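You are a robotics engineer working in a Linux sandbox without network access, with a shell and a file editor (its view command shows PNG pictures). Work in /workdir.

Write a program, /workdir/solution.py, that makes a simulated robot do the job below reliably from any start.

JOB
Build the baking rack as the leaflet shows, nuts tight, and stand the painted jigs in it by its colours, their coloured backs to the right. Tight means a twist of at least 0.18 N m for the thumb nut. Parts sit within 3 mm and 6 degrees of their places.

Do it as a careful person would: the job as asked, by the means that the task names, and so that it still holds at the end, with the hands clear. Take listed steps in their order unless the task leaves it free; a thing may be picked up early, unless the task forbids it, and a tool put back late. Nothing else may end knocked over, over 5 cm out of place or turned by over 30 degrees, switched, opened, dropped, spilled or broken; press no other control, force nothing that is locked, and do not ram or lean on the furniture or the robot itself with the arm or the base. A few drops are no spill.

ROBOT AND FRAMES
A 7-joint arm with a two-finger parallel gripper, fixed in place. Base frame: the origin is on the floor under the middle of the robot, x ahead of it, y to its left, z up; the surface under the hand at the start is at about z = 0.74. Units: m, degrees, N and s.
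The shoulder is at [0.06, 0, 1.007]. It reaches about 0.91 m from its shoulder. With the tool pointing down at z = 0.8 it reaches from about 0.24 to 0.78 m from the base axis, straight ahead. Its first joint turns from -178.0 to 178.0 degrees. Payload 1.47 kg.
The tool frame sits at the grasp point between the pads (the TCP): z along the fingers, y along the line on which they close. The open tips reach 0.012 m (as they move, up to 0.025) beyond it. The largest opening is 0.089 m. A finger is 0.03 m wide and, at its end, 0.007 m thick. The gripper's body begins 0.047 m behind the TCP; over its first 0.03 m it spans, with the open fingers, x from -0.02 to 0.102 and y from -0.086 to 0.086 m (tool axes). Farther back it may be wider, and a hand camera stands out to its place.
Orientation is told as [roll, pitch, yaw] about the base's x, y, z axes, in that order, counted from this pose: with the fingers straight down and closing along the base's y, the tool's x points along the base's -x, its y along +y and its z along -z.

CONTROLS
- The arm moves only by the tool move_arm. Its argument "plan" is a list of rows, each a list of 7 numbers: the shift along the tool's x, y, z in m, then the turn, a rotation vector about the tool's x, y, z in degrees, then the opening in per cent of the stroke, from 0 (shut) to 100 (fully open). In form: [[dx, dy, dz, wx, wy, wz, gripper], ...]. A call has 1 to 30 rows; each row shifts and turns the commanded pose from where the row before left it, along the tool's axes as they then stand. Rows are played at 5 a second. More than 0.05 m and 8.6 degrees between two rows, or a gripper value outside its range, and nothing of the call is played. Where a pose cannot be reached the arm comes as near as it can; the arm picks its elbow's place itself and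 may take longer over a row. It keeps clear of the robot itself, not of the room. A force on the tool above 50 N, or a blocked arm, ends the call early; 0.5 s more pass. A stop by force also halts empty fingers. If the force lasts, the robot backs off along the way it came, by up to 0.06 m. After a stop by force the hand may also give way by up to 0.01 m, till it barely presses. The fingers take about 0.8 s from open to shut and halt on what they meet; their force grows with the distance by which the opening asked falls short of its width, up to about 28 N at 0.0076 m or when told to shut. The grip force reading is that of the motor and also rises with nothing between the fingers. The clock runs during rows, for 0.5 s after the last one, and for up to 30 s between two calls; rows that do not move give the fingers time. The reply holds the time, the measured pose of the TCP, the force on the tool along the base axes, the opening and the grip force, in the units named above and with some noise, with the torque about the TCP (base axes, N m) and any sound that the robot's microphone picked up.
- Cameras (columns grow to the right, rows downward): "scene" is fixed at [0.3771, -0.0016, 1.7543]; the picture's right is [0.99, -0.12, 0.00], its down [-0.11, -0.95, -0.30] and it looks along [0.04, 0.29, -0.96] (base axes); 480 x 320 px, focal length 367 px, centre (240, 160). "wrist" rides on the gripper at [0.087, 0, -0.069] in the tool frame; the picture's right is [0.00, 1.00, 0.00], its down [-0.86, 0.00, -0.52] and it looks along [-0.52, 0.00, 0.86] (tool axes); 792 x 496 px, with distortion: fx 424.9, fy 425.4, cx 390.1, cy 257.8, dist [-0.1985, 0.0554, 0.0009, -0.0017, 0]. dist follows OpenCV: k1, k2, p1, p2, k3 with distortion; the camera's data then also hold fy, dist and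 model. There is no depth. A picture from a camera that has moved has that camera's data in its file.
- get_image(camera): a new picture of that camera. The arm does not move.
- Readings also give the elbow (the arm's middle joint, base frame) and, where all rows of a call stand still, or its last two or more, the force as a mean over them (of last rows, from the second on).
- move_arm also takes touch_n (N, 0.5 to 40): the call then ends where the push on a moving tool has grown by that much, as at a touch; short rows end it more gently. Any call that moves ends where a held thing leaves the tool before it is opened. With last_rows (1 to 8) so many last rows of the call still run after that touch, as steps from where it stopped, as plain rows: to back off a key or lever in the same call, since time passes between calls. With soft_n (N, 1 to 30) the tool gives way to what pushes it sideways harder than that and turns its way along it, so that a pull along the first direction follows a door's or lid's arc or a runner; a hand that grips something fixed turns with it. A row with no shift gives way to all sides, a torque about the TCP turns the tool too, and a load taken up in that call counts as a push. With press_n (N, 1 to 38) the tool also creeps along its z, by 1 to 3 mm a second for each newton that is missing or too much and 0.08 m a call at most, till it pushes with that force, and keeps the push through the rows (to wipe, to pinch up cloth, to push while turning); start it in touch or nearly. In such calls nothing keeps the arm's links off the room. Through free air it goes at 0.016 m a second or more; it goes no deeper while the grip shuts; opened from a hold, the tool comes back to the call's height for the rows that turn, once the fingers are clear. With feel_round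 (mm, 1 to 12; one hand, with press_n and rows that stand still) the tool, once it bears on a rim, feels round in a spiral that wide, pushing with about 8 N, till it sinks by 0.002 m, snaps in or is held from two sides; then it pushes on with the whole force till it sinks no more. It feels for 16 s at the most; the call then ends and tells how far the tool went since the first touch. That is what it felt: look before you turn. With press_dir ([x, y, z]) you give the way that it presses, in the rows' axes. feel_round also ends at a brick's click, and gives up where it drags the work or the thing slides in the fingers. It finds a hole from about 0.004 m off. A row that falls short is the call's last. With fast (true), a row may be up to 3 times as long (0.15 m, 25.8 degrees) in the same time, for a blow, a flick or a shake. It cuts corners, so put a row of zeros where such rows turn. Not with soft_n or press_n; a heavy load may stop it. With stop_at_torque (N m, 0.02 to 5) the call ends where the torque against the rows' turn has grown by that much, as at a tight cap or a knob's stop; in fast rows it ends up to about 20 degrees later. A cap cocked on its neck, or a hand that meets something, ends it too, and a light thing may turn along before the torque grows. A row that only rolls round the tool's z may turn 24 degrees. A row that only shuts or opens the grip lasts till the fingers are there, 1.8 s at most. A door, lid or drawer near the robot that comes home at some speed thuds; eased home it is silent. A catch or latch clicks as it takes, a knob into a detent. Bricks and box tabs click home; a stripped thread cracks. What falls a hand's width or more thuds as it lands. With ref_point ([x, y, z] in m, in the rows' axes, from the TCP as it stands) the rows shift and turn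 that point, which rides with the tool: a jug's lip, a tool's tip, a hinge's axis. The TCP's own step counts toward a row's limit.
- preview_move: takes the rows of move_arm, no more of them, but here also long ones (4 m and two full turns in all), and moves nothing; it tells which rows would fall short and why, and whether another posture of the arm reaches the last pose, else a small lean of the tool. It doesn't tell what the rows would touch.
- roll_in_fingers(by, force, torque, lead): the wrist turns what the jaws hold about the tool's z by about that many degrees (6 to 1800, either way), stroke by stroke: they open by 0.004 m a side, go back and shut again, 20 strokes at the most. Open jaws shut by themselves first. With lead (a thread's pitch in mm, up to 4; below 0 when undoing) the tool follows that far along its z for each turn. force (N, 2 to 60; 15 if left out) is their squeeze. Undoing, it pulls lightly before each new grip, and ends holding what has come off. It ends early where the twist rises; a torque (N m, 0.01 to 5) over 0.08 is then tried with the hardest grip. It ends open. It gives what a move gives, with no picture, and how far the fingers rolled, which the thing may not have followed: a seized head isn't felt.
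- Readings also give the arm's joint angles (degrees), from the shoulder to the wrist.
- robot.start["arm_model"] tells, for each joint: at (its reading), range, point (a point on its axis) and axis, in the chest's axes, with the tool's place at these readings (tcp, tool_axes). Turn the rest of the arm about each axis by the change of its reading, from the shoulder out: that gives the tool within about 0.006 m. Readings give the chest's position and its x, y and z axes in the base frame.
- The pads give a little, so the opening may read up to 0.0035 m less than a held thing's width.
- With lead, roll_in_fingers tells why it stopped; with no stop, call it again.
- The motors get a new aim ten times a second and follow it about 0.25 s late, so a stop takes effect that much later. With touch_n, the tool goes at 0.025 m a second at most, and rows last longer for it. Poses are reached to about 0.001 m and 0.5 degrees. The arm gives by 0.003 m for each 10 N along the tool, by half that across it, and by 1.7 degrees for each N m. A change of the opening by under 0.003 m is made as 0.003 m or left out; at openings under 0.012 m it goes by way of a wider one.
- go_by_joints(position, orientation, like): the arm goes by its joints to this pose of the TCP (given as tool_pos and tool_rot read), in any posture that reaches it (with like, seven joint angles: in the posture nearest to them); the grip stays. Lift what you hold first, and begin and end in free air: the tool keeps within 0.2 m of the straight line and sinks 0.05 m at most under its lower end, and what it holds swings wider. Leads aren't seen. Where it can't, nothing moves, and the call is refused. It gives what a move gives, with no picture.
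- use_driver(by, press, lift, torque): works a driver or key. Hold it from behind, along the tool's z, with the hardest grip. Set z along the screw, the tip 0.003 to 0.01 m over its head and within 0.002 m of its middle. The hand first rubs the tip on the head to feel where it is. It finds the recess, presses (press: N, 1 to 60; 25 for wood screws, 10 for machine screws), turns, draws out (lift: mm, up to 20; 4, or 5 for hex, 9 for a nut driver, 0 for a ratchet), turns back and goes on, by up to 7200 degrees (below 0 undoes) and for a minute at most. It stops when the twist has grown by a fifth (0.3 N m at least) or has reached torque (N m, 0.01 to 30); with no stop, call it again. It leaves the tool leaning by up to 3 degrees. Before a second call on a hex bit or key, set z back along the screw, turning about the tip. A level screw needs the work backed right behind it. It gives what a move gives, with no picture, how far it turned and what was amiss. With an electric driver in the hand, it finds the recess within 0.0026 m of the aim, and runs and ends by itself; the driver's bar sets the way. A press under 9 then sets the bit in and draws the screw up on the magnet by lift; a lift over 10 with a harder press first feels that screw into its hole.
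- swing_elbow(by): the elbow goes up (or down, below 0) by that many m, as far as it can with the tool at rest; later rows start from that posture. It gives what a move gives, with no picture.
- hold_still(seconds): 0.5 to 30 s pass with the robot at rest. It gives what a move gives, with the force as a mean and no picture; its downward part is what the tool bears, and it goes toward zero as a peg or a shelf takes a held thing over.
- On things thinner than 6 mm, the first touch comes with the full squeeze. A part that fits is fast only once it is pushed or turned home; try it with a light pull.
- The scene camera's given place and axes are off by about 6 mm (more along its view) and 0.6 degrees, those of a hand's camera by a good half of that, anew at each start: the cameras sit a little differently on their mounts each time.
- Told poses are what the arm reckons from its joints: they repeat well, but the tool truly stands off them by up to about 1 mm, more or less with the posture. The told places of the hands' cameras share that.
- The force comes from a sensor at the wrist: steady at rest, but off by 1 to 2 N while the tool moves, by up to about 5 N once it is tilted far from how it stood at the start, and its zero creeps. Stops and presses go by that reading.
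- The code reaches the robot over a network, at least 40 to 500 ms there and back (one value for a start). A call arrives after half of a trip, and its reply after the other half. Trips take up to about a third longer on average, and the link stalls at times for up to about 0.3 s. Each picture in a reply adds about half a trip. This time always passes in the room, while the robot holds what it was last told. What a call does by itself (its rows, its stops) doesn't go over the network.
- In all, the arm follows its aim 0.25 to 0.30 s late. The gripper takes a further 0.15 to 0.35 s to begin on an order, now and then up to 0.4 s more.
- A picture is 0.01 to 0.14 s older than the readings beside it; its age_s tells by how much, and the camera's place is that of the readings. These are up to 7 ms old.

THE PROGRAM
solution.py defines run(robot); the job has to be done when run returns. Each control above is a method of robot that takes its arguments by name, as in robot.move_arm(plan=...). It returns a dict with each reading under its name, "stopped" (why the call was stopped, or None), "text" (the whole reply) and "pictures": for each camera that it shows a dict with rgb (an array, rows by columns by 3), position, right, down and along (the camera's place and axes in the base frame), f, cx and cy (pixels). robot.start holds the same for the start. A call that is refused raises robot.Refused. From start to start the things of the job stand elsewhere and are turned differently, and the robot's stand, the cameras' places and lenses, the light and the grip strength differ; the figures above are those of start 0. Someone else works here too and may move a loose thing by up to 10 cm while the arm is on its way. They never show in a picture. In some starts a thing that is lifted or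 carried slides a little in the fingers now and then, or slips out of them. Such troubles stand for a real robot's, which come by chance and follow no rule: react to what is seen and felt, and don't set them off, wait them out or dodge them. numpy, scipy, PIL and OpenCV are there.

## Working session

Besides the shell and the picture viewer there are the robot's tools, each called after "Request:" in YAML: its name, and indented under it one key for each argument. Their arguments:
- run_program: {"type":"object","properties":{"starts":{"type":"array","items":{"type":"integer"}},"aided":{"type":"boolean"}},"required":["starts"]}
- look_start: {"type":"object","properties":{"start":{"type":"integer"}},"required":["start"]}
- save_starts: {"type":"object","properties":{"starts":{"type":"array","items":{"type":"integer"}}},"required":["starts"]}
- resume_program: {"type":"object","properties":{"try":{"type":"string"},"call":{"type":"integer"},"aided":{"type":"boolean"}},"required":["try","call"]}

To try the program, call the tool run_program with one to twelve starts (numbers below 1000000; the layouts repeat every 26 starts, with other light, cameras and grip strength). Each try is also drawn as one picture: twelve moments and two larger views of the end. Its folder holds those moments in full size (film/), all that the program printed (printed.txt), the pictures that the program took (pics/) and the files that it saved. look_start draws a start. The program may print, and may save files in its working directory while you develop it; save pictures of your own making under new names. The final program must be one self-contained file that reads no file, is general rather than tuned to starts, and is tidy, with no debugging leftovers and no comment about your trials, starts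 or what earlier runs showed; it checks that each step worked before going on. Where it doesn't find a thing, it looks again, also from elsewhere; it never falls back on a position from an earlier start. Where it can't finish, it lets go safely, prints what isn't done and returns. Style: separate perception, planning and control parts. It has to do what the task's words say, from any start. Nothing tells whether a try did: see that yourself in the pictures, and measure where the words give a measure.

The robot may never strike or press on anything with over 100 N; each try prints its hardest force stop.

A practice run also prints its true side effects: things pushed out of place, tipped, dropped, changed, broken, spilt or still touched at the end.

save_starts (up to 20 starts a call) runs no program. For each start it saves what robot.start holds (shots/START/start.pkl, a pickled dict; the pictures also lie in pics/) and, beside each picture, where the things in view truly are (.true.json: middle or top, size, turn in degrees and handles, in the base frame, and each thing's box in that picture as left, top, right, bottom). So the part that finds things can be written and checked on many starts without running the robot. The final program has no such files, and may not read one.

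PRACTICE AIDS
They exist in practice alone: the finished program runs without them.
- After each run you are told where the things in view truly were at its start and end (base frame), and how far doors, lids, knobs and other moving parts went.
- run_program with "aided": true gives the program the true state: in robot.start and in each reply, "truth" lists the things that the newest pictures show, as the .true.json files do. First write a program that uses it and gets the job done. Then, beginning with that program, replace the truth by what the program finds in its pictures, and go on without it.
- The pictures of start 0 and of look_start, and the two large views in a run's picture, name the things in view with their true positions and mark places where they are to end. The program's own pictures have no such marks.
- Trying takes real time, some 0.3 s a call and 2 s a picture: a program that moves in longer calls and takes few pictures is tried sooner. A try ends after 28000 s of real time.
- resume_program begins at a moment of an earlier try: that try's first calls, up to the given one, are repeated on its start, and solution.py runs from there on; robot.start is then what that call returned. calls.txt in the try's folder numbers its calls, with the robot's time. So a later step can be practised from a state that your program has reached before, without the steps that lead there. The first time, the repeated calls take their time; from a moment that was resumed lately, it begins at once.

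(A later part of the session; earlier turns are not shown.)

```bash
cd /workdir && cat src/57_moves.py src/60_arm.py
```

```text
# ======================================================================================
# Planning: the job and its next move
# ======================================================================================

@dataclass(eq=False)
class Place:
    """Where a part belongs, in the frame of the stand."""
    name: str
    shape: Shape
    pose: np.ndarray
    depth: float
    colour: str = ""
    part: Thing = None        # the part that has been built in here

    def takes(self, thing):
        return thing.shape is self.shape and thing.colour == self.colour and not thing.built_in


ROWS = {"rear": (36, LONG_SPACER, ("blue", "bronze", "pink", "bronze", "blue")),
        "front": (-36, SHORT_SPACER, ("bronze", "green", "pink", "green", "bronze"))}
STUD_STUB = 20                # how far a stud stands out of its spacer, in millimetres
SLOT_DEPTH = 0.0245
THREAD_START = 0.006          # a nut stands this much above its place before it is turned


def leaflet_steps():
    """The places of the parts, step by step as the leaflet shows them."""
    def at(x, y, z):
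        return pose(p=np.array([x, y, z]) * MM)

    spacers, bars, nuts, jig_rows = [], [], [], []
    for row, (y, spacer, colours) in ROWS.items():
        seat = PLATE_HEIGHT + spacer.length
        top = seat + EAR_THICKNESS
        for side, x in (("left", -STUD_X), ("right", STUD_X)):
            spacers.append(Place(f"{row} {side} spacer", spacer, at(x, y, seat - spacer.length / 2),
                                 (spacer.length + STUD_STUB) * MM))
            nuts.append(Place(f"{row} {side} nut", NUT, at(x, y, top + NUT_HEIGHT / 2),
                              (STUD_STUB - EAR_THICKNESS) * MM))
        bars.append(Place(f"{row} bar", BAR, at(0, y, top - BAR_HEIGHT), STUD_STUB * MM))
        jig_rows.append([Place(f"{row} jig {k + 1} ({colour})", JIG, at(x, y, top) @ JIG_IN_SLOT,
                               SLOT_DEPTH, colour) for k, (x, colour) in enumerate(zip(BAR_SLOTS, colours))])
    return [spacers, bars, nuts, *jig_rows]


def turned_about(place, step=15):
    return [place @ pose(rot(Z, angle)) for angle in range(0, 360, step)]


def final_goals(place, stand):
    if place.shape is JIG:
        offsets = [place.pose @ inverse(JIG_IN_SLOT) @ JIG_ENTERING]
    elif place.shape is BAR:
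        offsets = turned_about(place.pose, 180)
    elif place.shape is NUT:
        offsets = turned_about(place.pose)
    else:
        offsets = turned_about(place.pose) + turned_about(place.pose @ pose(rot(X, 180)))
    return [Goal(offset, 0, stand, place.depth, final=True) for offset in offsets]


def slot_goals(scene, steps, part):
    """The free slots in which a jig can wait to be gripped anew: in the holder or, the wrong way
    round, in the finished rack."""
    mouths = [(mouth, 1.5, base) for base, mouth in scene.slots() if base.shape is HOLDER]
    places = list(itertools.chain(*steps))
    if all(place.part for place in places if place.shape is not JIG):
        mouths += [(place.pose @ inverse(JIG_IN_SLOT) @ pose(rot(Z, 180)), 2.5, scene.stand)
                   for place in places if place.shape is JIG]
    others = np.vstack([thing.skin for thing in scene.others(part) if thing.shape in SMALL_PARTS] + [Z[None]])
    goals = []
    for mouth, cost, base in mouths:
        x, y, z = apply(inverse(base.pose @ mouth), others).T / MM
        if not ((np.abs(x + 5) < 20) & (np.abs(y) < 12) & (z > -20) & (z < 80)).any():
            goals.append(Goal(mouth @ JIG_ENTERING, cost, base, SLOT_DEPTH))
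    return goals


def resting_poses(part):
    """How a part can be set down on the table: its turn, and the cost of going on from there."""
    as_it_is = (part.pose[:3, :3], 7.0)
    if part.shape is JIG:
        return [as_it_is] + [(rot(X, side * 94.5), 7.2) for side in (1, -1)]
    if part.shape is BAR:
        return [(np.eye(3), 1.5)]
    ends = [np.eye(3)] if part.shape is NUT else [np.eye(3), rot(X, 180)]
    return [(end, 1.5) for end in ends] + [(end @ rot(X, 90), 4.5) for end in ends] + [as_it_is]


def gap_to_stand(place, points):
    """How far the points lie outside the outline of the stand at this place."""
    return (np.abs(apply(inverse(place), points)[:, :2]) - STAND.boxes[0][1][:2]).max(axis=1)


def table_goals(scene, planner):
    """Free places on the table, within easy reach, where a part can wait to be gripped anew."""
    shape, shoulder = planner.part.shape, planner.reach.kinematics.shoulder
    steps = np.arange(-0.4, 0.4, 0.01)
    spots = np.dstack([*np.meshgrid(steps, steps), np.zeros((len(steps),) * 2)]).reshape(-1, 3)
    spots = spots + (*scene.stand.pose[:2, 3], scene.table)
    taken = ((planner.terrain.coarse[planner.terrain.cells(spots)] > scene.table + MM) | ~scene.on_table(spots)
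             | ~scene.in_work_area(spots) | (gap_to_stand(scene.stand.pose, spots) < 0.03))
    room = cv2.distanceTransform(np.uint8(~taken).reshape(len(steps), -1), cv2.DIST_L2, 5).ravel() * 0.01
    scores = np.minimum(room, 0.09) - 0.2 * np.abs(np.linalg.norm((spots - shoulder)[:, :2], axis=1) - 0.46)
    scores[(room < 0.025) | (np.linalg.norm(spots - planner.part.centre, axis=1) < 0.03)] = -1
    goals = []
    for rank in range(3):
        spot = spots[scores.argmax()]
        if scores.max() <= -1:
            break
        scores[np.linalg.norm(spots - spot, axis=1) < 0.07] = -1
        for turn, cost in resting_poses(planner.part):
            skin = shape.skin @ turn.T
            middle = turn @ (JIG_HEAD / 2 if shape is JIG else np.zeros(3))
            rest = pose(turn, (*-middle[:2], -skin[:, 2].min()))
            for yaw in range(0, 360, 15 if cost < 2 else 30):
                goal = flat_pose(*spot, yaw) @ rest
                awkward = abs(goal[:3, 2] @ unit((spot - shoulder) * (1, 1, 0)))
                if planner.terrain.gaps(goal[None], shape.skin[::7], planner.terrain.coarse)[0] > -MM:
                    goals.append(Goal(goal, cost + 0.2 * rank + awkward))
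    return goals


def dearer(goals, extra):
    return [replace(goal, cost=goal.cost + extra) for goal in goals]


def misfit(part, place, stand):
    """How far a part is from sitting at a place, as a share of what is allowed."""
    seat = stand.pose @ place.pose
    relative = inverse(seat) @ part.pose
    if part.shape is JIG:
        return max(distance(part.centre, apply(seat, JIG_HEAD)) / (3.5 * MM), angle_between(relative[:3, 2], Z) / 7,
                   angle_between(relative[:3, 0], X) / 30)
    if part.shape is BAR:
        ends = apply(relative, np.outer((-1, 1), STUD_X * MM * X))
        return max(np.linalg.norm(np.abs(ends) - STUD_X * MM * X, axis=1).max() / (2.2 * MM),
                   angle_between(relative[:3, 2], Z) / 8)
    axis = relative[:3, 2] * (1 if part.shape is NUT else np.sign(relative[2, 2]))
    return max(np.linalg.norm(relative[:3, 3]) / (2.6 * MM), angle_between(axis, Z) / 12)


def seated(part, place, stand):
    """The pose of a part that sits exactly at the place, the way round that it now is."""
    turns = [np.eye(3)] if part.shape is JIG else [np.eye(3), rot(Z, 180)]
    return min((stand.pose @ place.pose @ pose(turn) for turn in turns), key=lambda seat: turn_between(seat, part.pose))


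class Strategy:
    """Chooses the next move that brings a part nearer to its place."""

    GOOD_ENOUGH = 2.5
    DRAG_COST = 6.5
    EASY_REACH = 0.688        # from the shoulder, for a hand that points straight down
    LONGEST_PULL = 0.042      # of the stand, from where it first stood

    def __init__(self, kinematics, scene, steps):
        self.kinematics, self.scene, self.steps = kinematics, scene, steps
        self.stand_at_first = scene.stand.pose

    def planner(self, part):
        return Planner(self.kinematics, part, self.scene.others(part), self.scene.table)

    def loose(self):
        return [thing for thing in self.scene.things if thing.shape in PART_COUNTS and not thing.built_in]

    def next_place(self, places):
        """Of the open places of one step, the one to fill first."""
        def urgency(place):
            parts = list(filter(place.takes, self.scene.things))
            return (max((part.handled for part in parts if is_upright(part)), default=-1) if place.shape is JIG
                    else -place.pose[1, 3] * (self.scene.stand.pose[:3, 1] @ (self.scene.stand.centre
                    - self.kinematics.shoulder)) if place.shape is BAR else 0)
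        return max(places, key=urgency)

    def next_move(self, place):
        return (self.clear_the_stand() or self.pull_the_stand() or self.finish_nut(place) or self.advance(place)
                or self.clear_the_way(place))

    def on_stud(self, nut, place):
        x, y, z = apply(inverse(self.scene.stand.pose @ place.pose), nut.centre)
        return nut.shape is place.shape is NUT and is_upright(nut) and np.hypot(x, y) < 3 * MM and z < THREAD_START + 2 * MM

    def finish_nut(self, place):
        for nut in self.loose():
            if self.on_stud(nut, place):
                nut.pose = pose(p=(*apply(self.scene.stand.pose, place.pose[:3, 3])[:2], nut.pose[2, 3]))
                planner = self.planner(nut)
                pick = planner.square_pick(1.5) or planner.square_pick(6)
                return pick and Tightening(nut, *pick, final_goals(place, self.scene.stand)[0])
        return None

    def advance(self, place):
        """The best move of a part for this place: into it, or else to where it is easier to take."""
        stand, best = self.scene.stand, None
        parts = [part for part in filter(place.takes, self.scene.things)
                 if not any(self.on_stud(part, other) for other in itertools.chain(*self.steps))]
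        parts.sort(key=lambda part: (
            -part.handled * is_upright(part), not is_upright(part), distance(part.centre, stand.centre)))
        for part in parts:
            planner = self.planner(part)
            best = planner.transfer(final_goals(place, stand), place.shape in (NUT, BAR), best.cost if best else 18) or best
            if (not best or best.cost > self.GOOD_ENOUGH) and not planner.easy_to_take():
                best = self.aside(planner, best.cost if best else 18) or best
            if best and best.cost <= self.GOOD_ENOUGH + 3 * (place.shape is JIG):
                break
        return best

    def aside(self, planner, limit):
        """The best move that leaves the part in a slot or on the table, easier to take than now."""
        part, best = planner.part, None
        again = 2.0 * part.handled                # moves that led nowhere make further ones dearer

        def bound():
            return best.cost if best else limit

        if part.shape is JIG:
            goals = slot_goals(self.scene, self.steps, part)
            best = planner.transfer(dearer(goals, again * is_upright(part)), limit=limit)
        if part.shape is not JIG or not is_upright(part):
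            best = planner.transfer(dearer(table_goals(self.scene, planner), again), limit=bound()) or best
            if part.shape in SMALL_PARTS and bound() > self.DRAG_COST + again + 1:
                drag = planner.drag(self.scene.on_table)
                if drag and drag.cost + self.DRAG_COST + again < bound():
                    best = replace(drag, cost=drag.cost + self.DRAG_COST + again)
        return best

    def first_aside(self, parts):
        return next(filter(None, (self.aside(self.planner(part), 18) for part in parts)), None)

    def clear_the_stand(self):
        """A move of a loose part that lies on the stand, or so near that the rack would shut it in."""
        stand, places = self.scene.stand, list(itertools.chain(*self.steps))
        room = 0.03 if not any(place.part for place in places) else 0
        return self.first_aside(
            part for part in self.loose() if part.shape is not BAR and part.handled < 4
            and part.centre[2] < self.scene.table + 0.03
            and gap_to_stand(stand.pose, part.skin).min() < room * (part.shape is JIG)
            and all(misfit(part, place, stand) > 2 for place in places if place.takes(part)))

    def clear_the_way(self, place):
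        """A move of a loose thing that lies next to a part for this place, or next to the place."""
        parts = list(filter(place.takes, self.scene.things))
        spots = [part.centre for part in parts] + [apply(self.scene.stand.pose, place.pose[:3, 3])]
        gaps = {thing: min(distance(thing.centre, spot) for spot in spots) + 0.015 * thing.handled
                for thing in self.loose() if thing not in parts}
        return self.first_aside(thing for thing in sorted(gaps, key=gaps.get) if gaps[thing] < 0.1)

    def overreach(self, place):
        studs = apply(place, [(x * MM, row[0] * MM, 0) for x in (-STUD_X, STUD_X) for row in ROWS.values()])
        return np.linalg.norm((studs - self.kinematics.shoulder)[:, :2], axis=1).max() - self.EASY_REACH

    def pull_the_stand(self):
        """If its studs are hard to reach, a slide of the stand toward the robot, held by a bar."""
        stand, scene = self.scene.stand, self.scene
        bars = [bar for bar in scene.all(BAR) if bar.built_in]
        if not bars or stand.handled >= 3 or self.overreach(stand.pose) < 6 * MM:
            return None
        obstacles = [(thing.skin[thing.skin[:, 2] < scene.table + 0.01], 30 if thing.shape in SMALL_PARTS else 300)
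                     for thing in scene.others(stand) if not thing.built_in]
        obstacles = [(near, weight) for points, weight in obstacles
                     if len(near := thinned(points[gap_to_stand(stand.pose, points) < 0.08], 3 * MM))]

        def cost(end):
            pushed = sum(weight * max(0, 3 * MM - gap_to_stand(end, points).min()) for points, weight in obstacles)
            return (pushed + 300 * max(0, self.overreach(end)) + 10 * distance(end[:3, 3], stand.centre)
                    + 0.04 * turn_between(end, stand.pose))

        steps = np.arange(-0.042, 0.043, 0.006)
        ends = [self.stand_at_first @ flat_pose(x, y, 0, turn) for x in steps for y in steps
                for turn in range(-15, 16, 3) if np.hypot(x, y) <= self.LONGEST_PULL]
        end = min((end for end in ends if self.overreach(end) < self.overreach(stand.pose) - 4 * MM),
                  key=cost, default=None)
        planner = self.planner(min(bars, key=lambda bar: distance(bar.centre, self.kinematics.shoulder)))
        pick = end is not None and (planner.square_pick(1.5) or planner.square_pick(6))
        return Slide(planner.part, *pick, end @ inverse(stand.pose) @ pick[1].tool, 0) if pick else None
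# ======================================================================================
# Control: the arm
# ======================================================================================

class Trouble(Exception):
    """Something did not go as it was planned."""


class Stale(Exception):
    """A picture shows that the things near a spot are not where the plan took them to be."""

    def __init__(self, spot):
        super().__init__()
        self.spot = spot


class Arm:
    """Moves the tool to poses in the base frame and keeps the newest readings."""

    def __init__(self, robot):
        self.robot = robot
        self.kinematics = Kinematics(robot.start)
        self.opening = FULL_OPENING               # as it was last asked for
        self.note(robot.start)
        self.aim = self.tool                      # the commanded pose, from which rows go on

    def note(self, reading):
        self.reading = reading
        self.tool = told_tool_pose(reading)
        self.posture = np.array(reading["joint angles"])
        self.width = reading["width"]
        self.force = np.array(reading["contact_force"])
        self.stopped = reading.get("stopped")

    def call(self, control, **arguments):
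        try:
            self.note(getattr(self.robot, control)(**arguments))
        except self.robot.Refused as refusal:
            raise Trouble(f"the robot refused a move ({refusal})") from refusal
        self.aim = self.tool

    def play(self, rows, **options):
        grip = float(np.clip(100 * self.opening / FULL_OPENING, 0, 100))
        for first in range(0, len(rows), 30):
            self.call("move_arm", plan=[[*map(float, row), grip] for row in rows[first:first + 30]],
                      **options)
            if self.stopped:
                break

    def move(self, *targets, step=0.025, **options):
        """Goes straight from target to target, `step` at most in a row."""
        rows, here = [], self.aim
        for target in targets:
            count = int(max(distance(here[:3, 3], target[:3, 3]) / step, turn_between(here, target) / 6)) + 1
            start = here
            for k in range(count):
                there = blend(start, target, (k + 1) / count)
                change = inverse(here) @ there
                rows.append([*change[:3, 3], *np.degrees(rotvec(change[:3, :3]))])
                here = there
        self.play(rows, **options)
        if not self.stopped and not {"press_n", "soft_n"} & set(options):
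            self.aim = here

    def rest(self, count=2, **options):
        self.move(*[self.aim] * count, **options)

    def set_opening(self, opening):
        self.opening = opening
        self.rest(1)

    def swing(self, posture, tool):
        angles = Rotation.from_matrix(tool[:3, :3] @ TOOL_DOWN).as_euler("xyz", degrees=True)
        self.call("go_by_joints", position=tool[:3, 3].tolist(), orientation=angles.tolist(),
                  like=posture.tolist())
        if not self.stopped:
            self.aim = tool
```

```bash
cd /workdir && cat src/65_looking.py src/70_worker.py
```

```text
# ======================================================================================
# Control: travelling and looking
# ======================================================================================

class Scout:
    """Takes the hand about above the things, and keeps the scene up to date with its camera."""

    def __init__(self, robot):
        self.robot, self.arm = robot, Arm(robot)
        self.camera = WristCamera(robot.start)
        self.scene = Scene(self.camera, self.arm.kinematics.shoulder)
        self.held, self.hold = None, None         # the part in the fingers, the tool's pose in its frame

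    def picture(self):
        reading = self.robot.get_image(camera="wrist")
        self.arm.note(reading)
        return View(self.camera, reading["pictures"]["wrist"])

    def reach(self):
        return Reach(self.arm.kinematics, self.scene.others(self.held), self.scene.table)

    def hand(self):
        width = round(self.arm.width, 3)
        hand = hand_between(width, width)
        return hand.holding(apply(inverse(self.hold), self.held.shape.skin)) if self.held else hand

    def rise(self):
        """Goes straight up to the travel height."""
        lack = self.scene.table + TRAVEL_HEIGHT - self.hand().lowest(self.arm.aim)
        if lack > 2 * MM:
            self.arm.move(shifted(self.arm.aim, lack * Z))

    def swing(self, posture, tool, splits=3):
        try:
            self.arm.swing(posture, tool)
        except Trouble:
            if not splits:
                raise
            middle = (self.arm.posture + posture) / 2
            self.swing(middle, self.arm.kinematics.tool_at(middle), splits - 1)
            self.swing(posture, tool, splits - 1)
        if self.arm.stopped:
            raise Trouble(f"stopped on the way ({self.arm.stopped})")

    def travel(self, station, reach):
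        way = reach.route(self.arm.posture, station.posture, self.hand())
        if way is None:
            raise Trouble("there is no clear way for the arm")
        for posture in way[:-1]:
            self.swing(posture, self.arm.kinematics.tool_at(posture))
        self.swing(station.posture, station.above)

    def views_of(self, target, count=2, span=0.2, headroom=TRAVEL_HEIGHT, earlier=(), near_side=False):
        """Pictures of the target from sides that differ from each other and from the earlier ones."""
        if self.arm.opening < FULL_OPENING:
            self.arm.set_opening(FULL_OPENING)
        reach, views = self.reach(), list(earlier)
        blocks = Blocks(thing for thing in self.scene.things if distance(thing.centre, target) > 0.03)
        options = reach.viewpoints(self.camera.mount, target, span, headroom, blocks)
        if near_side:
            outward = unit((target - self.arm.kinematics.shoulder) * (1, 1, 0))
            options = [(back, station) for back, station in options if back @ outward < 0.2]

        def cost(option):
            back, station = option
            apart = min((angle_between(back, view.eye - target) for view in views), default=90)
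            return station.cost + np.abs(station.posture - self.arm.posture).max() / 100 + max(0, 38 - apart) / 6

        while options and len(views) < len(earlier) + count:
            options.sort(key=cost)
            _, station = options.pop(0)
            if reach.route(self.arm.posture, station.posture, self.hand()):
                self.travel(station, reach)
                views.append(self.picture())
        return views

    def look_at(self, target, count=2, span=0.2, earlier=()):
        self.scene.update(self.views_of(target, count, span, earlier=earlier))

    def spot(self, across, away):
        """A point on the table, from the stand along its edges: to the right and away from the robot."""
        stand = self.scene.stand.pose
        side = np.sign(stand[:3, 1] @ (stand[:3, 3] - self.arm.kinematics.shoulder))
        return apply(stand, (side * across, side * away, 0))

    def high_views(self, targets):
        return [view for target in targets for view in self.views_of(target, 2, 0.4, 0.29, near_side=True)]

    def find_stand(self):
        """Looks from high up where the scene camera points and, failing that, all round."""
        overview, shoulder = self.robot.start["pictures"]["scene"], self.arm.kinematics.shoulder
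        eye, along = np.array(overview["position"]), np.array(overview["along"])
        aim = eye + along * (self.scene.table - eye[2]) / along[2]
        for turn in (0, 30, -30, 65, -65, 100, -100):
            target = shoulder + rot(Z, turn) @ (aim - shoulder)
            views = self.high_views([target])
            calibrate(self.camera, views, [], (30, 20, 12, 6, 3))
            if self.scene.find_stand(views, target, 0.27):
                return views
        raise Trouble("the stand was not found")

    def first_survey(self):
        views = self.find_stand()
        views += self.high_views([self.spot(-0.15, 0.02), self.spot(0.33, 0.02)])
        self.scene.find_furniture(views)
        views += self.sweep(0.0, 1)
        self.scene.find_furniture(views)
        self.scene.update(views)

    def sweep(self, offset, count):
        """Pictures of the whole work area."""
        across = np.linspace(-0.26, 0.29, 6) + offset
        spots = [(x, -0.15 + offset) for x in across] + [(x, 0.05 + offset) for x in across[::-1]]
        views = []
        for spot in spots:
            last = views[-1:]
            views += self.views_of(self.spot(*spot), count, 0.27, earlier=last)[len(last):]
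        return views
# ======================================================================================
# Control: handling the parts
# ======================================================================================

def unmoved(part, planned):
    """Whether the part is near enough to the pose for which a move was planned."""
    turned = (turn_between(part.pose, planned) / 1.5 if part.shape is JIG
              else turn_between(part.pose, planned) * 4 if part.shape is BAR
              else angle_between(part.pose[:3, 2], planned[:3, 2]))
    return distance(part.centre, replace(part, pose=planned).centre) < 3 * MM and turned < 8


class Worker(Scout):
    """Carries out single moves. Each one ends with the hand empty and at the travel height."""

    NUT_TORQUE = 0.28         # N m, well over the 0.18 that counts as tight
    THREAD_PITCH = 1.0        # in millimetres
    PROBES = [(0, 0), (0, 1.8), (0, -1.8), (1.8, 0), (-1.8, 0), (0, 3.3), (0, -3.3)]    # in millimetres

    def lower(self, tool, force=5.0, slowly=0.006, via=()):
        """Goes to the pose, feeling for a touch and slowly at the end. Tells how far it stopped short."""
        arm = self.arm
        if distance(arm.aim[:3, 3], tool[:3, 3]) > slowly + 2 * MM:
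            back = unit((arm.aim, *via)[-1][:3, 3] - tool[:3, 3])
            arm.move(*via, shifted(tool, slowly * back), step=0.015, touch_n=max(force, 6))
        else:
            arm.stopped = None
        if slowly and not arm.stopped:
            arm.move(tool, step=0.002, touch_n=force)
        self.check_hold()
        return distance(arm.tool[:3, 3], tool[:3, 3]) if arm.stopped else 0.0

    def check_hold(self):
        if self.held and self.arm.width < 6 * MM:
            raise Trouble(f"the {self.held.name} slipped out of the fingers")

    def approach(self, move):
        """Brings the fingers to just over the part. Gives the tool's pose as the newest pictures have it."""
        arm, scene, part, station = self.arm, self.scene, move.part, move.pick
        planned = part.pose
        if arm.opening < FULL_OPENING:
            arm.set_opening(FULL_OPENING)
        self.travel(station, self.reach())
        self.confirm(part, planned)
        arm.set_opening(station.opening)
        over = shifted(station.tool, 0.025 * way_out(station.tool) + 0.012 * Z)
        if self.lower(over, slowly=0):
            part.failed_picks.append(station.tool)
            raise Trouble(f"something is in the way of the {part.name}")
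        self.confirm(part, planned)
        anchor = JIG_HEAD if part.shape is JIG else inverse(planned)[:3] @ station.tool @ (0, 0, 0.015, 1)
        shift = apply(part.pose, anchor) - apply(planned, anchor)
        turn = rotvec(part.pose[:3, :3] @ planned[:3, :3].T)[2] * (abs(planned[2, 2]) < 0.9 or part.shape is BAR)
        swivel = pose(p=apply(planned, anchor)) @ pose(rot(Z, np.degrees(turn))) @ pose(p=-apply(planned, anchor))
        return shifted(swivel @ station.tool, shift * (1, 1, 0) + max(shift[2], 0) * Z)

    def confirm(self, part, planned):
        """Takes a picture and raises Stale if the plan no longer fits what it shows."""
        changed = self.scene.update([self.picture()])
        if changed or part not in self.scene.things or part.quality < 0.15 or not unmoved(part, planned):
            raise Stale(planned[:3, 3])

    def grip(self, move):
        arm, part = self.arm, move.part
        tool = self.approach(move)
        if self.lower(tool, 4, via=[shifted(tool, 0.025 * way_out(tool))]) > 3.5 * MM:
            part.failed_picks.append(tool)
            raise Trouble(f"the fingers met something beside the {part.name}")
        arm.set_opening(0)
        if abs(arm.width - move.grasp.width) > (5 if part.shape is JIG else 3.5) * MM:
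            part.failed_picks.append(tool)
            arm.set_opening(move.pick.opening)
            raise Trouble(f"the fingers missed the {part.name}")
        off = (inverse(tool) @ arm.tool)[:3, 3] * (1, 0, 1)
        return move.grasp.hold @ pose(p=off)

    def let_go(self, opening):
        arm = self.arm
        arm.set_opening(opening)
        if self.held:
            self.held.pose, self.held.views = arm.tool @ inverse(self.hold), []
        self.held = None
        arm.move(shifted(arm.aim, 0.03 * way_out(arm.aim)), step=0.008)
        self.rise()

    def carry_out(self, move):
        if isinstance(move, Transfer):
            self.transfer(move)
        elif isinstance(move, Tightening):
            self.grip(move)
            self.tighten(move.part, move.goal.pose)
            self.let_go(self.arm.opening)
            self.look_at(move.part.centre, span=0.17)
        elif move.grasp:
            self.pull(move)
        else:
            self.drag(move)

    # ---- sliding

    def drag(self, move):
        arm, part = self.arm, move.part
        tool = self.approach(move)
        if not self.lower(shifted(tool, -4 * MM * Z), 2, 0.012) or arm.tool[2, 3] > tool[2, 3] + 6 * MM:
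            part.handled += 1
            raise Trouble(f"the fingers did not come to bear on the {part.name}")
        down = (-arm.tool[2, :3]).tolist()
        arm.rest(3, press_n=3, press_dir=down)
        shift = move.end[:3, 3] - move.pick.tool[:3, 3]
        arm.move(shifted(arm.aim, shift), step=0.004, touch_n=6)
        part.pose, part.views = shifted(part.pose, (arm.tool[:3, 3] - tool[:3, 3]) * (1, 1, 0)), []
        part.handled += 1
        self.rise()
        self.look_at(part.centre)

    def pull(self, move):
        arm, stand = self.arm, self.scene.stand
        stand.handled += 1
        self.grip(move)
        start = arm.tool
        arm.move(move.end, step=0.003, touch_n=20)
        self.scene.move_large(stand, level(arm.tool @ inverse(start) @ stand.pose, stand.pose[2, 3]))
        self.let_go(move.pick.opening)
        self.look_at(stand.centre, span=0.3)

    # ---- carrying

    def transfer(self, move):
        arm, part = self.arm, move.part
        self.hold = self.grip(move)
        self.held = part
        part.handled += 1
        arm.move(shifted(arm.aim, 0.03 * Z), step=0.005, touch_n=12)
        self.check_hold()
        if arm.stopped:
            part.failed_picks.append(move.pick.tool)
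            self.let_go(move.pick.opening)
            raise Trouble(f"the {part.name} is caught on something")
        self.rise()
        self.look_at_held()
        goal = self.deliver(move.grasp.width, [move.goal], move.choices)
        if goal is None:
            raise Trouble(f"the {part.name} would not go into its place")
        self.look_at(part.centre, span=0.17)

    def look_at_held(self):
        self.check_hold()
        view = self.picture()
        self.check_hold()
        self.hold, self.held.quality = find_hold(view, self.held.shape, self.hold)
        self.held.pose = view.tool @ inverse(self.hold)
        self.scene.update([view], self.held)

    def deliver(self, width, *choices, attempts=4):
        """Takes the held part to the best goal that the first workable choice offers and leaves it."""
        part = self.held
        for _ in range(attempts):
            planner = Planner(self.arm.kinematics, part, self.scene.others(part), self.scene.table)
            grasp = Grasp(self.hold, width)
            placings = (planner.placing(grasp, goals) for goals in choices)
            goal, station = next(filter(None, placings), (None, None))
            if goal is None:
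                return None
            self.travel(station, planner.reach)
            self.check_hold()
            if not self.lower(shifted(station.tool, (goal.depth + 0.014) * Z), slowly=0):
                self.look_at_held()
                tool = goal.pose @ self.hold
                if (distance(tool[:3, 3], station.tool[:3, 3]) < 5 * MM and turn_between(tool, station.tool) < 10
                        and self.seat(goal, tool)):
                    if goal.final and part.shape is NUT:
                        self.tighten(part, goal.pose)
                    self.let_go(max(station.opening, self.arm.opening))
                    if goal.base:
                        part.pose = goal.pose @ (inverse(JIG_ENTERING) @ JIG_IN_SLOT if part.shape is JIG else np.eye(4))
                    return goal
            self.rise()
            self.look_at_held()
        return None

    def seat(self, goal, tool):
        """Lowers the held part to its goal. Tells whether it may be let go."""
        if goal.base is None:
            return self.lower(shifted(tool, -MM * Z), 3) < 8 * MM
        if self.held.shape is JIG:
            return self.probe(goal, tool, 0, goal.depth - 8 * MM, 5)
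        if self.held.shape is NUT:
            return self.probe(goal, tool, THREAD_START - 3 * MM, (THREAD_START + goal.depth) / 2, 2.5)
        return self.onto_studs(goal, tool)

    def probe(self, goal, tool, lowest, entered, force):
        """Feels for the way in at spots round the aim, till the part comes lower than `entered`."""
        arm = self.arm
        for x, y in self.PROBES:
            aim = shifted(tool, goal.pose[:3, :3] @ (x * MM, y * MM, 0) * (1, 1, 0))
            clear = shifted(aim, (goal.depth + 4 * MM) * Z)
            arm.move(shifted(arm.aim, (clear[2, 3] - arm.aim[2, 3]) * Z), clear, step=0.005, touch_n=8)
            self.lower(shifted(aim, lowest * Z), force, goal.depth + 4 * MM)
            if arm.tool[2, 3] - tool[2, 3] < entered:
                return True
        return False

    def onto_studs(self, goal, tool):
        arm = self.arm
        arm.move(shifted(tool, (goal.depth + 4 * MM) * Z), step=0.005, touch_n=5)
        if self.lower(shifted(tool, (goal.depth - 7 * MM) * Z), 5, 0.012) > 2.5 * MM:
            arm.rest(3, press_n=5, feel_round=3, press_dir=(-arm.tool[2, :3]).tolist())
            self.check_hold()
            if arm.tool[2, 3] - tool[2, 3] > goal.depth - 2 * MM:
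                return False
        self.lower(shifted(arm.aim, (tool[2, 3] + 0.5 * MM - arm.aim[2, 3]) * Z), 7, 0.004)
        return arm.tool[2, 3] - tool[2, 3] < goal.depth - 7 * MM

    def tighten(self, nut, seat):
        """Runs the nut down its stud until it takes the torque. The hand is round the nut."""
        arm = self.arm
        square = pose(axes_from(-Z, arm.tool[:3, 0]), (*seat[:2, 3], arm.tool[2, 3]))
        if distance(square[:3, 3], arm.tool[:3, 3]) > 2.5 * MM or turn_between(square, arm.tool) > 2.5:
            arm.set_opening((NUT_WIDTH + 9) * MM)
            arm.move(square, step=0.002)
            arm.set_opening(0)
        arm.rest(3, press_n=4)
        self.held = None
        for _ in range(4):
            arm.call("roll_in_fingers", by=1080, force=15, torque=self.NUT_TORQUE, lead=self.THREAD_PITCH)
            arm.opening = arm.width
            if arm.stopped or arm.tool[2, 3] < square[2, 3] - THREAD_START - 2.5 * MM:
                break
        nut.tight = "torque asked for" in (arm.stopped or "")
        nut.pose, nut.views = seat, []

    def recover(self):
        """After a mishap: sets down what the hand holds, clears off and looks at what is where."""
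        arm, scene = self.arm, self.scene
        spot = np.append(arm.tool[:2, 3], scene.table)
        if self.held and arm.width > 6 * MM:
            part = self.held
            self.rise()
            self.held.pose = arm.tool @ inverse(self.hold)
            planner = Planner(arm.kinematics, part, scene.others(part), scene.table)
            if self.deliver(round(arm.width, 3), table_goals(scene, planner)) is None:
                self.lower(shifted(arm.aim, (scene.table - self.hand().lowest(arm.aim)) * Z), 3)
                self.let_go(arm.width + 9 * MM)
            spot = part.centre
        elif self.held:
            scene.things.remove(self.held)
            self.held = None
        self.rise()
        self.look_at(spot, 3, 0.25)
```

```bash
cd /workdir && cat src/80_job.py dev.py build.py
```

```text
# ======================================================================================
# The job
# ======================================================================================

class Job:
    MOVES_PER_PLACE = 14

    def __init__(self, robot):
        self.worker = Worker(robot)
        self.scene, self.steps = self.worker.scene, leaflet_steps()
        self.moves = {place: 0 for step in self.steps for place in step}
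        self.strategy, self.searches = None, 0

    def do(self):
        self.worker.first_survey()
        self.strategy = Strategy(self.worker.arm.kinematics, self.scene, self.steps)
        for _ in range(3):
            for step in self.steps:
                if not self.complete(step) and step[0].shape is not JIG:
                    return
            if self.check_rack():
                return

    def complete(self, step):
        while True:
            self.take_stock(step)
            places = [place for place in step if not place.part and self.moves[place] < self.MOVES_PER_PLACE]
            if not places:
                return all(place.part for place in step)
            place = self.strategy.next_place(places)
            self.moves[place] += 1
            try:
                self.work_toward(place)
            except Stale as stale:
                self.moves[place] -= 0.5
                self.safely(self.worker.rise)
                self.safely(self.worker.look_at, stale.spot, 2, 0.22)
            except Trouble as trouble:
                print(f"{place.name}: {trouble}")
                self.safely(self.worker.recover)

    def safely(self, action, *arguments):
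        try:
            action(*arguments)
        except Trouble as trouble:
            print(f"while sorting that out: {trouble}")
            self.worker.recover()

    def work_toward(self, place):
        if self.scene.missing() > self.scene.lost or not any(map(place.takes, self.scene.things)):
            self.search()
        move = self.strategy.next_move(place)
        if move:
            self.worker.carry_out(move)
            return
        self.moves[place] += 3
        for part in list(filter(place.takes, self.scene.things)):
            self.worker.look_at(part.centre, 3, 0.17)
        print(f"{place.name}: no move was found")

    def search(self):
        """Looks the whole work area over for missing parts, from other points each time."""
        self.searches += 1
        self.scene.update(self.worker.sweep(0.03 * np.sin(2.4 * self.searches), 1))
        self.scene.lost = self.scene.missing()

    def take_stock(self, step):
        """Counts the parts that have been seen to sit at places of this step as built in."""
        for place in step:
            for part in filter(place.takes, self.scene.things):
                if (not place.part and part.views and misfit(part, place, self.scene.stand) < 1
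                        and (part.shape is not NUT or part.tight)):
                    place.part, part.built_in = part, True
                    part.pose = seated(part, place, self.scene.stand)

    def check_rack(self):
        """Looks the finished rack over. Tells whether all jigs still stand in their places."""
        rows = [step for step in self.steps if step[0].shape is JIG]
        for place in itertools.chain(*rows):
            if place.part:
                place.part.built_in, place.part = False, None
        self.worker.look_at(self.scene.stand.centre + 0.07 * Z, 4, 0.2)
        for row in rows:
            self.take_stock(row)
        return all(place.part for place in itertools.chain(*rows))

    def leave(self):
        """Lets go, takes the hand clear and tells what is not done."""
        if self.worker.held:
            self.safely(self.worker.recover)
        self.worker.rise()
        undone = [place.name for step in self.steps for place in step if not place.part]
        print("Not done: " + ", ".join(undone) if undone else "The rack is built and all jigs stand in it.")


def run(robot):
    job = Job(robot)
    try:
        job.do()
    except Trouble as trouble:
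        print(f"Giving up: {trouble}")
    job.leave()
import os,pickle,time,traceback,sys,json
cv2.setNumThreads(1)
_T=open('trace.txt','w',buffering=1);_LOG=[];_W=[None];_c0=time.process_time()
def tr(*a):
    w=_W[0];print('%4.0f %3.0f'%(w.arm.reading['t'] if w else 0,time.process_time()-_c0),*a,file=_T)
def mmv(v): return (np.asarray(v)*1e3).round(1).tolist()
def tilt(T): return round(np.degrees(np.arccos(-T[2,2]*.9999)))
def desc(p):
    if p is None: return 'None'
    n=f'{p.part.name}@{mmv(apply(inverse(_W[0].scene.stand.pose),p.part.centre))} up{p.part.pose[2,2]:.2f} q{p.part.quality:.2f} '
    if isinstance(p,Slide): return n+f"{'pull' if p.grasp else 'drag'}{distance(p.end[:3,3],p.pick.tool[:3,3])*1e3:.0f}/{p.cost:.1f}"
    if isinstance(p,Tightening): return n+'tighten'
    return n+f"{'F' if p.goal.final else p.goal.base.shape.name[0].upper() if p.goal.base else 'T'}{tilt(p.pick.tool)}>{tilt(p.place.tool)}/{p.cost:.1f} {p.grasp.family[:2]} pad{PAD_POINTS[p.grasp.family[2]].tolist()} open{(p.pick.opening-p.grasp.width)*1e3:.0f}"
def wrap(cls,name,after):
    f=getattr(cls,name)
    def g(self,*a,**k):
        try: r=f(self,*a,**k)
        except (Trouble,Stale) as e:
            if not getattr(e,'seen',0): e.seen=1;tr('  !!',name,type(e).__name__,e)
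            raise
        after(self,r,*a,**k);return r
    setattr(cls,name,g)
def snap(w): return [(t.name,t.pose.copy(),t.built_in,t is w.held,t.quality,id(t)) for t in w.scene.things]
def _pic(w,v):
    v.n=len(_LOG);_LOG.append(dict(t=w.arm.reading['t'],told=v.told,tool=v.tool,width=w.arm.width,corr=w.camera.correction,before=snap(w),hold=w.hold if w.held else None,truth=w.arm.reading.get('truth'),caller=sys._getframe(2).f_code.co_name,table=w.scene.table))
wrap(Scout,'picture',_pic)
_up=Scene.update
def _update(sc,views,held=None):
    old={t:t.centre.copy() for t in sc.things};r=_up(sc,views,held);w=_W[0]
    msg=[f'-{t.name}' for t in old if t not in sc.things]+[f'+{t.name}{mmv(apply(inverse(sc.stand.pose),t.centre))}q{t.quality:.2f}' for t in sc.things if t not in old]+[f'~{t.name}{mmv(t.centre-old[t])}q{t.quality:.2f}' for t in sc.things if t in old and distance(t.centre,old[t])>1.2e-3]
    tr('    see',[v.n for v in views][::max(1,len(views)-1)],'stand q%.2f'%sc.stand.quality,*msg)
    for v in views: _LOG[v.n]['after']=snap(w)
    if len(views)>1: pickle.dump(_LOG,open('log.pkl','wb'))
    return r
Scene.update=_update
_fh=find_hold
def find_hold(view,shape,hold):
    h,q=_fh(view,shape,hold);A,B=inverse(hold),inverse(h);c=JIG_HEAD if shape is JIG else np.zeros(3)
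    tr('    hold',view.n,mmv(apply(B,c)-apply(A,c)),np.degrees(rotvec(B[:3,:3]@A[:3,:3].T)).round(1).tolist(),'q%.2f'%q)
    return (hold,q) if os.path.exists('/workdir/NOHOLD') else (h,q)
wrap(Strategy,'next_move',lambda s,r,pl:tr('PLAN',pl.name,'::',desc(r)))
wrap(Worker,'lower',lambda s,r,*a,**k:r and tr('    lower short',round(r*1e3,1),s.arm.force.round(1).tolist(),sys._getframe(2).f_code.co_name))
wrap(Worker,'grip',lambda s,r,m:tr('  grip w%.1f f%.0f'%(s.arm.width*1e3,s.arm.reading['grasp_force'])))
wrap(Worker,'seat',lambda s,r,g,t:tr('  seat',r,mmv(s.arm.tool[:3,3]-t[:3,3]),s.arm.force.round(1).tolist()))
wrap(Worker,'transfer',lambda s,r,m:m.goal.final and tr('  result',mmv(apply(inverse(s.scene.stand.pose),m.part.centre)),'q%.2f'%m.part.quality,'misfit %.2f'%min(misfit(m.part,p,s.scene.stand) for st in leaflet_steps() for p in st if p.shape is m.part.shape)))
for n in('approach','travel','recover','drag','pull','deliver'): wrap(Worker,n,lambda *a,**k:0)
_call=Arm.call
def _c(a,control,**k):
    z=a.tool[2,3];_call(a,control,**k)
    if control=='roll_in_fingers': tr('    roll',a.reading.get('fingers rolled'),'dz%.1f'%((a.tool[2,3]-z)*1e3),a.stopped)
    elif 'feel_round' in k: tr('    feel dz%.1f'%((a.tool[2,3]-z)*1e3),a.stopped)
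    elif a.stopped and 'touch_n' not in k: tr('    stop',control,a.stopped)
Arm.call=_c
wrap(Job,'search',lambda s,r:tr('SEARCH lost',s.scene.lost))
wrap(Scout,'first_survey',lambda s,r:tr('SURVEY',mmv(s.camera.correction[:3,3]),np.degrees(rotvec(s.camera.correction[:3,:3])).round(2),'table %.1f'%(s.scene.table*1e3),'missing',s.scene.missing(),[(t.name,round(t.quality,2)) for t in s.scene.things if t.shape not in SMALL_PARTS]))
def run(robot):
    job=Job(robot);_W[0]=job.worker
    try:
        try: job.do()
        except Trouble as e: print('Giving up',e)
        job.leave()
    except Exception: tr(traceback.format_exc());print(traceback.format_exc()[-300:])
    pickle.dump(_LOG,open('log.pkl','wb'));tr('END');print('cpu %.0f pics %d'%(time.process_time()-_c0,len(_LOG)))
import glob,pickle,base64,numpy as np,sys,os,textwrap
ORDER=['c0','d1','c1','d2','c2','d3','c3','d4','c4','u3','e3','u2','e2','u1','e1','u0','s0','o']
def weights(path):
    P=pickle.load(open(path,'rb'));b=b''
    for k in ORDER:
        w=P[k];s=(np.abs(w).max(0)/127).clip(1e-4).astype('<f2');q=np.clip(np.round(w/s.astype('f4')),-127,127).astype('i1');b+=q.tobytes()+s.tobytes()+P[k+'b'].astype('<f2').tobytes()
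    t=base64.b85encode(b).decode()
    return '# '+'='*86+'\n# The weights of the pixel labeller: per layer, 8-bit steps, then 16-bit scales and biases\n# '+'='*86+'\n\nLABELLER_WEIGHTS = """\n'+'\n'.join(t[i:i+100] for i in range(0,len(t),100))+'\n"""\n'
def source():
    net=open('/workdir/NET').read().strip()
    return '\n\n\n'.join(open(f).read().strip('\n') for f in sorted(glob.glob('/workdir/src/*.py')))+'\n\n\n'+weights('/workdir/'+net)
if __name__=='__main__':
    s=source();open('/workdir/sol.py','w').write(s)
    if len(sys.argv)>1: open('/workdir/solution.py','w').write(s+('' if sys.argv[1]=='final' else '\n'+open('/workdir/'+sys.argv[1]).read()))
```

```bash
cd /workdir && pkill -f offplan.py; tail -n +10 off1.log | cut -c1-600; cp net1.pkl net1a.pkl; python build.py dev.py
```

```text
24 25s b:*pull42,6/0.0>-1 F1>1/0.1 | n:T16>30/3.8 F1>1/-0.0 | j:H30>60/4.8 F1>3/0.1 | j:H60>30/6.8 H15>16/3.9 F1>3/0.1 | j:*drag25,0/10.5 FAIL[[-228.0, 84.0, 6.0]] | j:T14>14/10.8 H31>60/5.4 F1>3/0.1 | j:FAIL[[-289.0, 97.0, 6.0]]
2 16s l:*drag25,0/11.4 *T1>1/10.9 F15>15/-0.0 | s:T1>1/5.7 F60>30/4.5 | j:S30>60/5.9 F1>3/0.2 | j:S29>60/6.4 F1>3/0.1 | j:H29>60/5.1 F1>3/0.0 | j:drag25,0/8.8 S15>75/7.2 F1>3/0.2 | j:drag65,0/9.9 T2>2/10.0 H29>60/4.9 F1>3/0.0
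```

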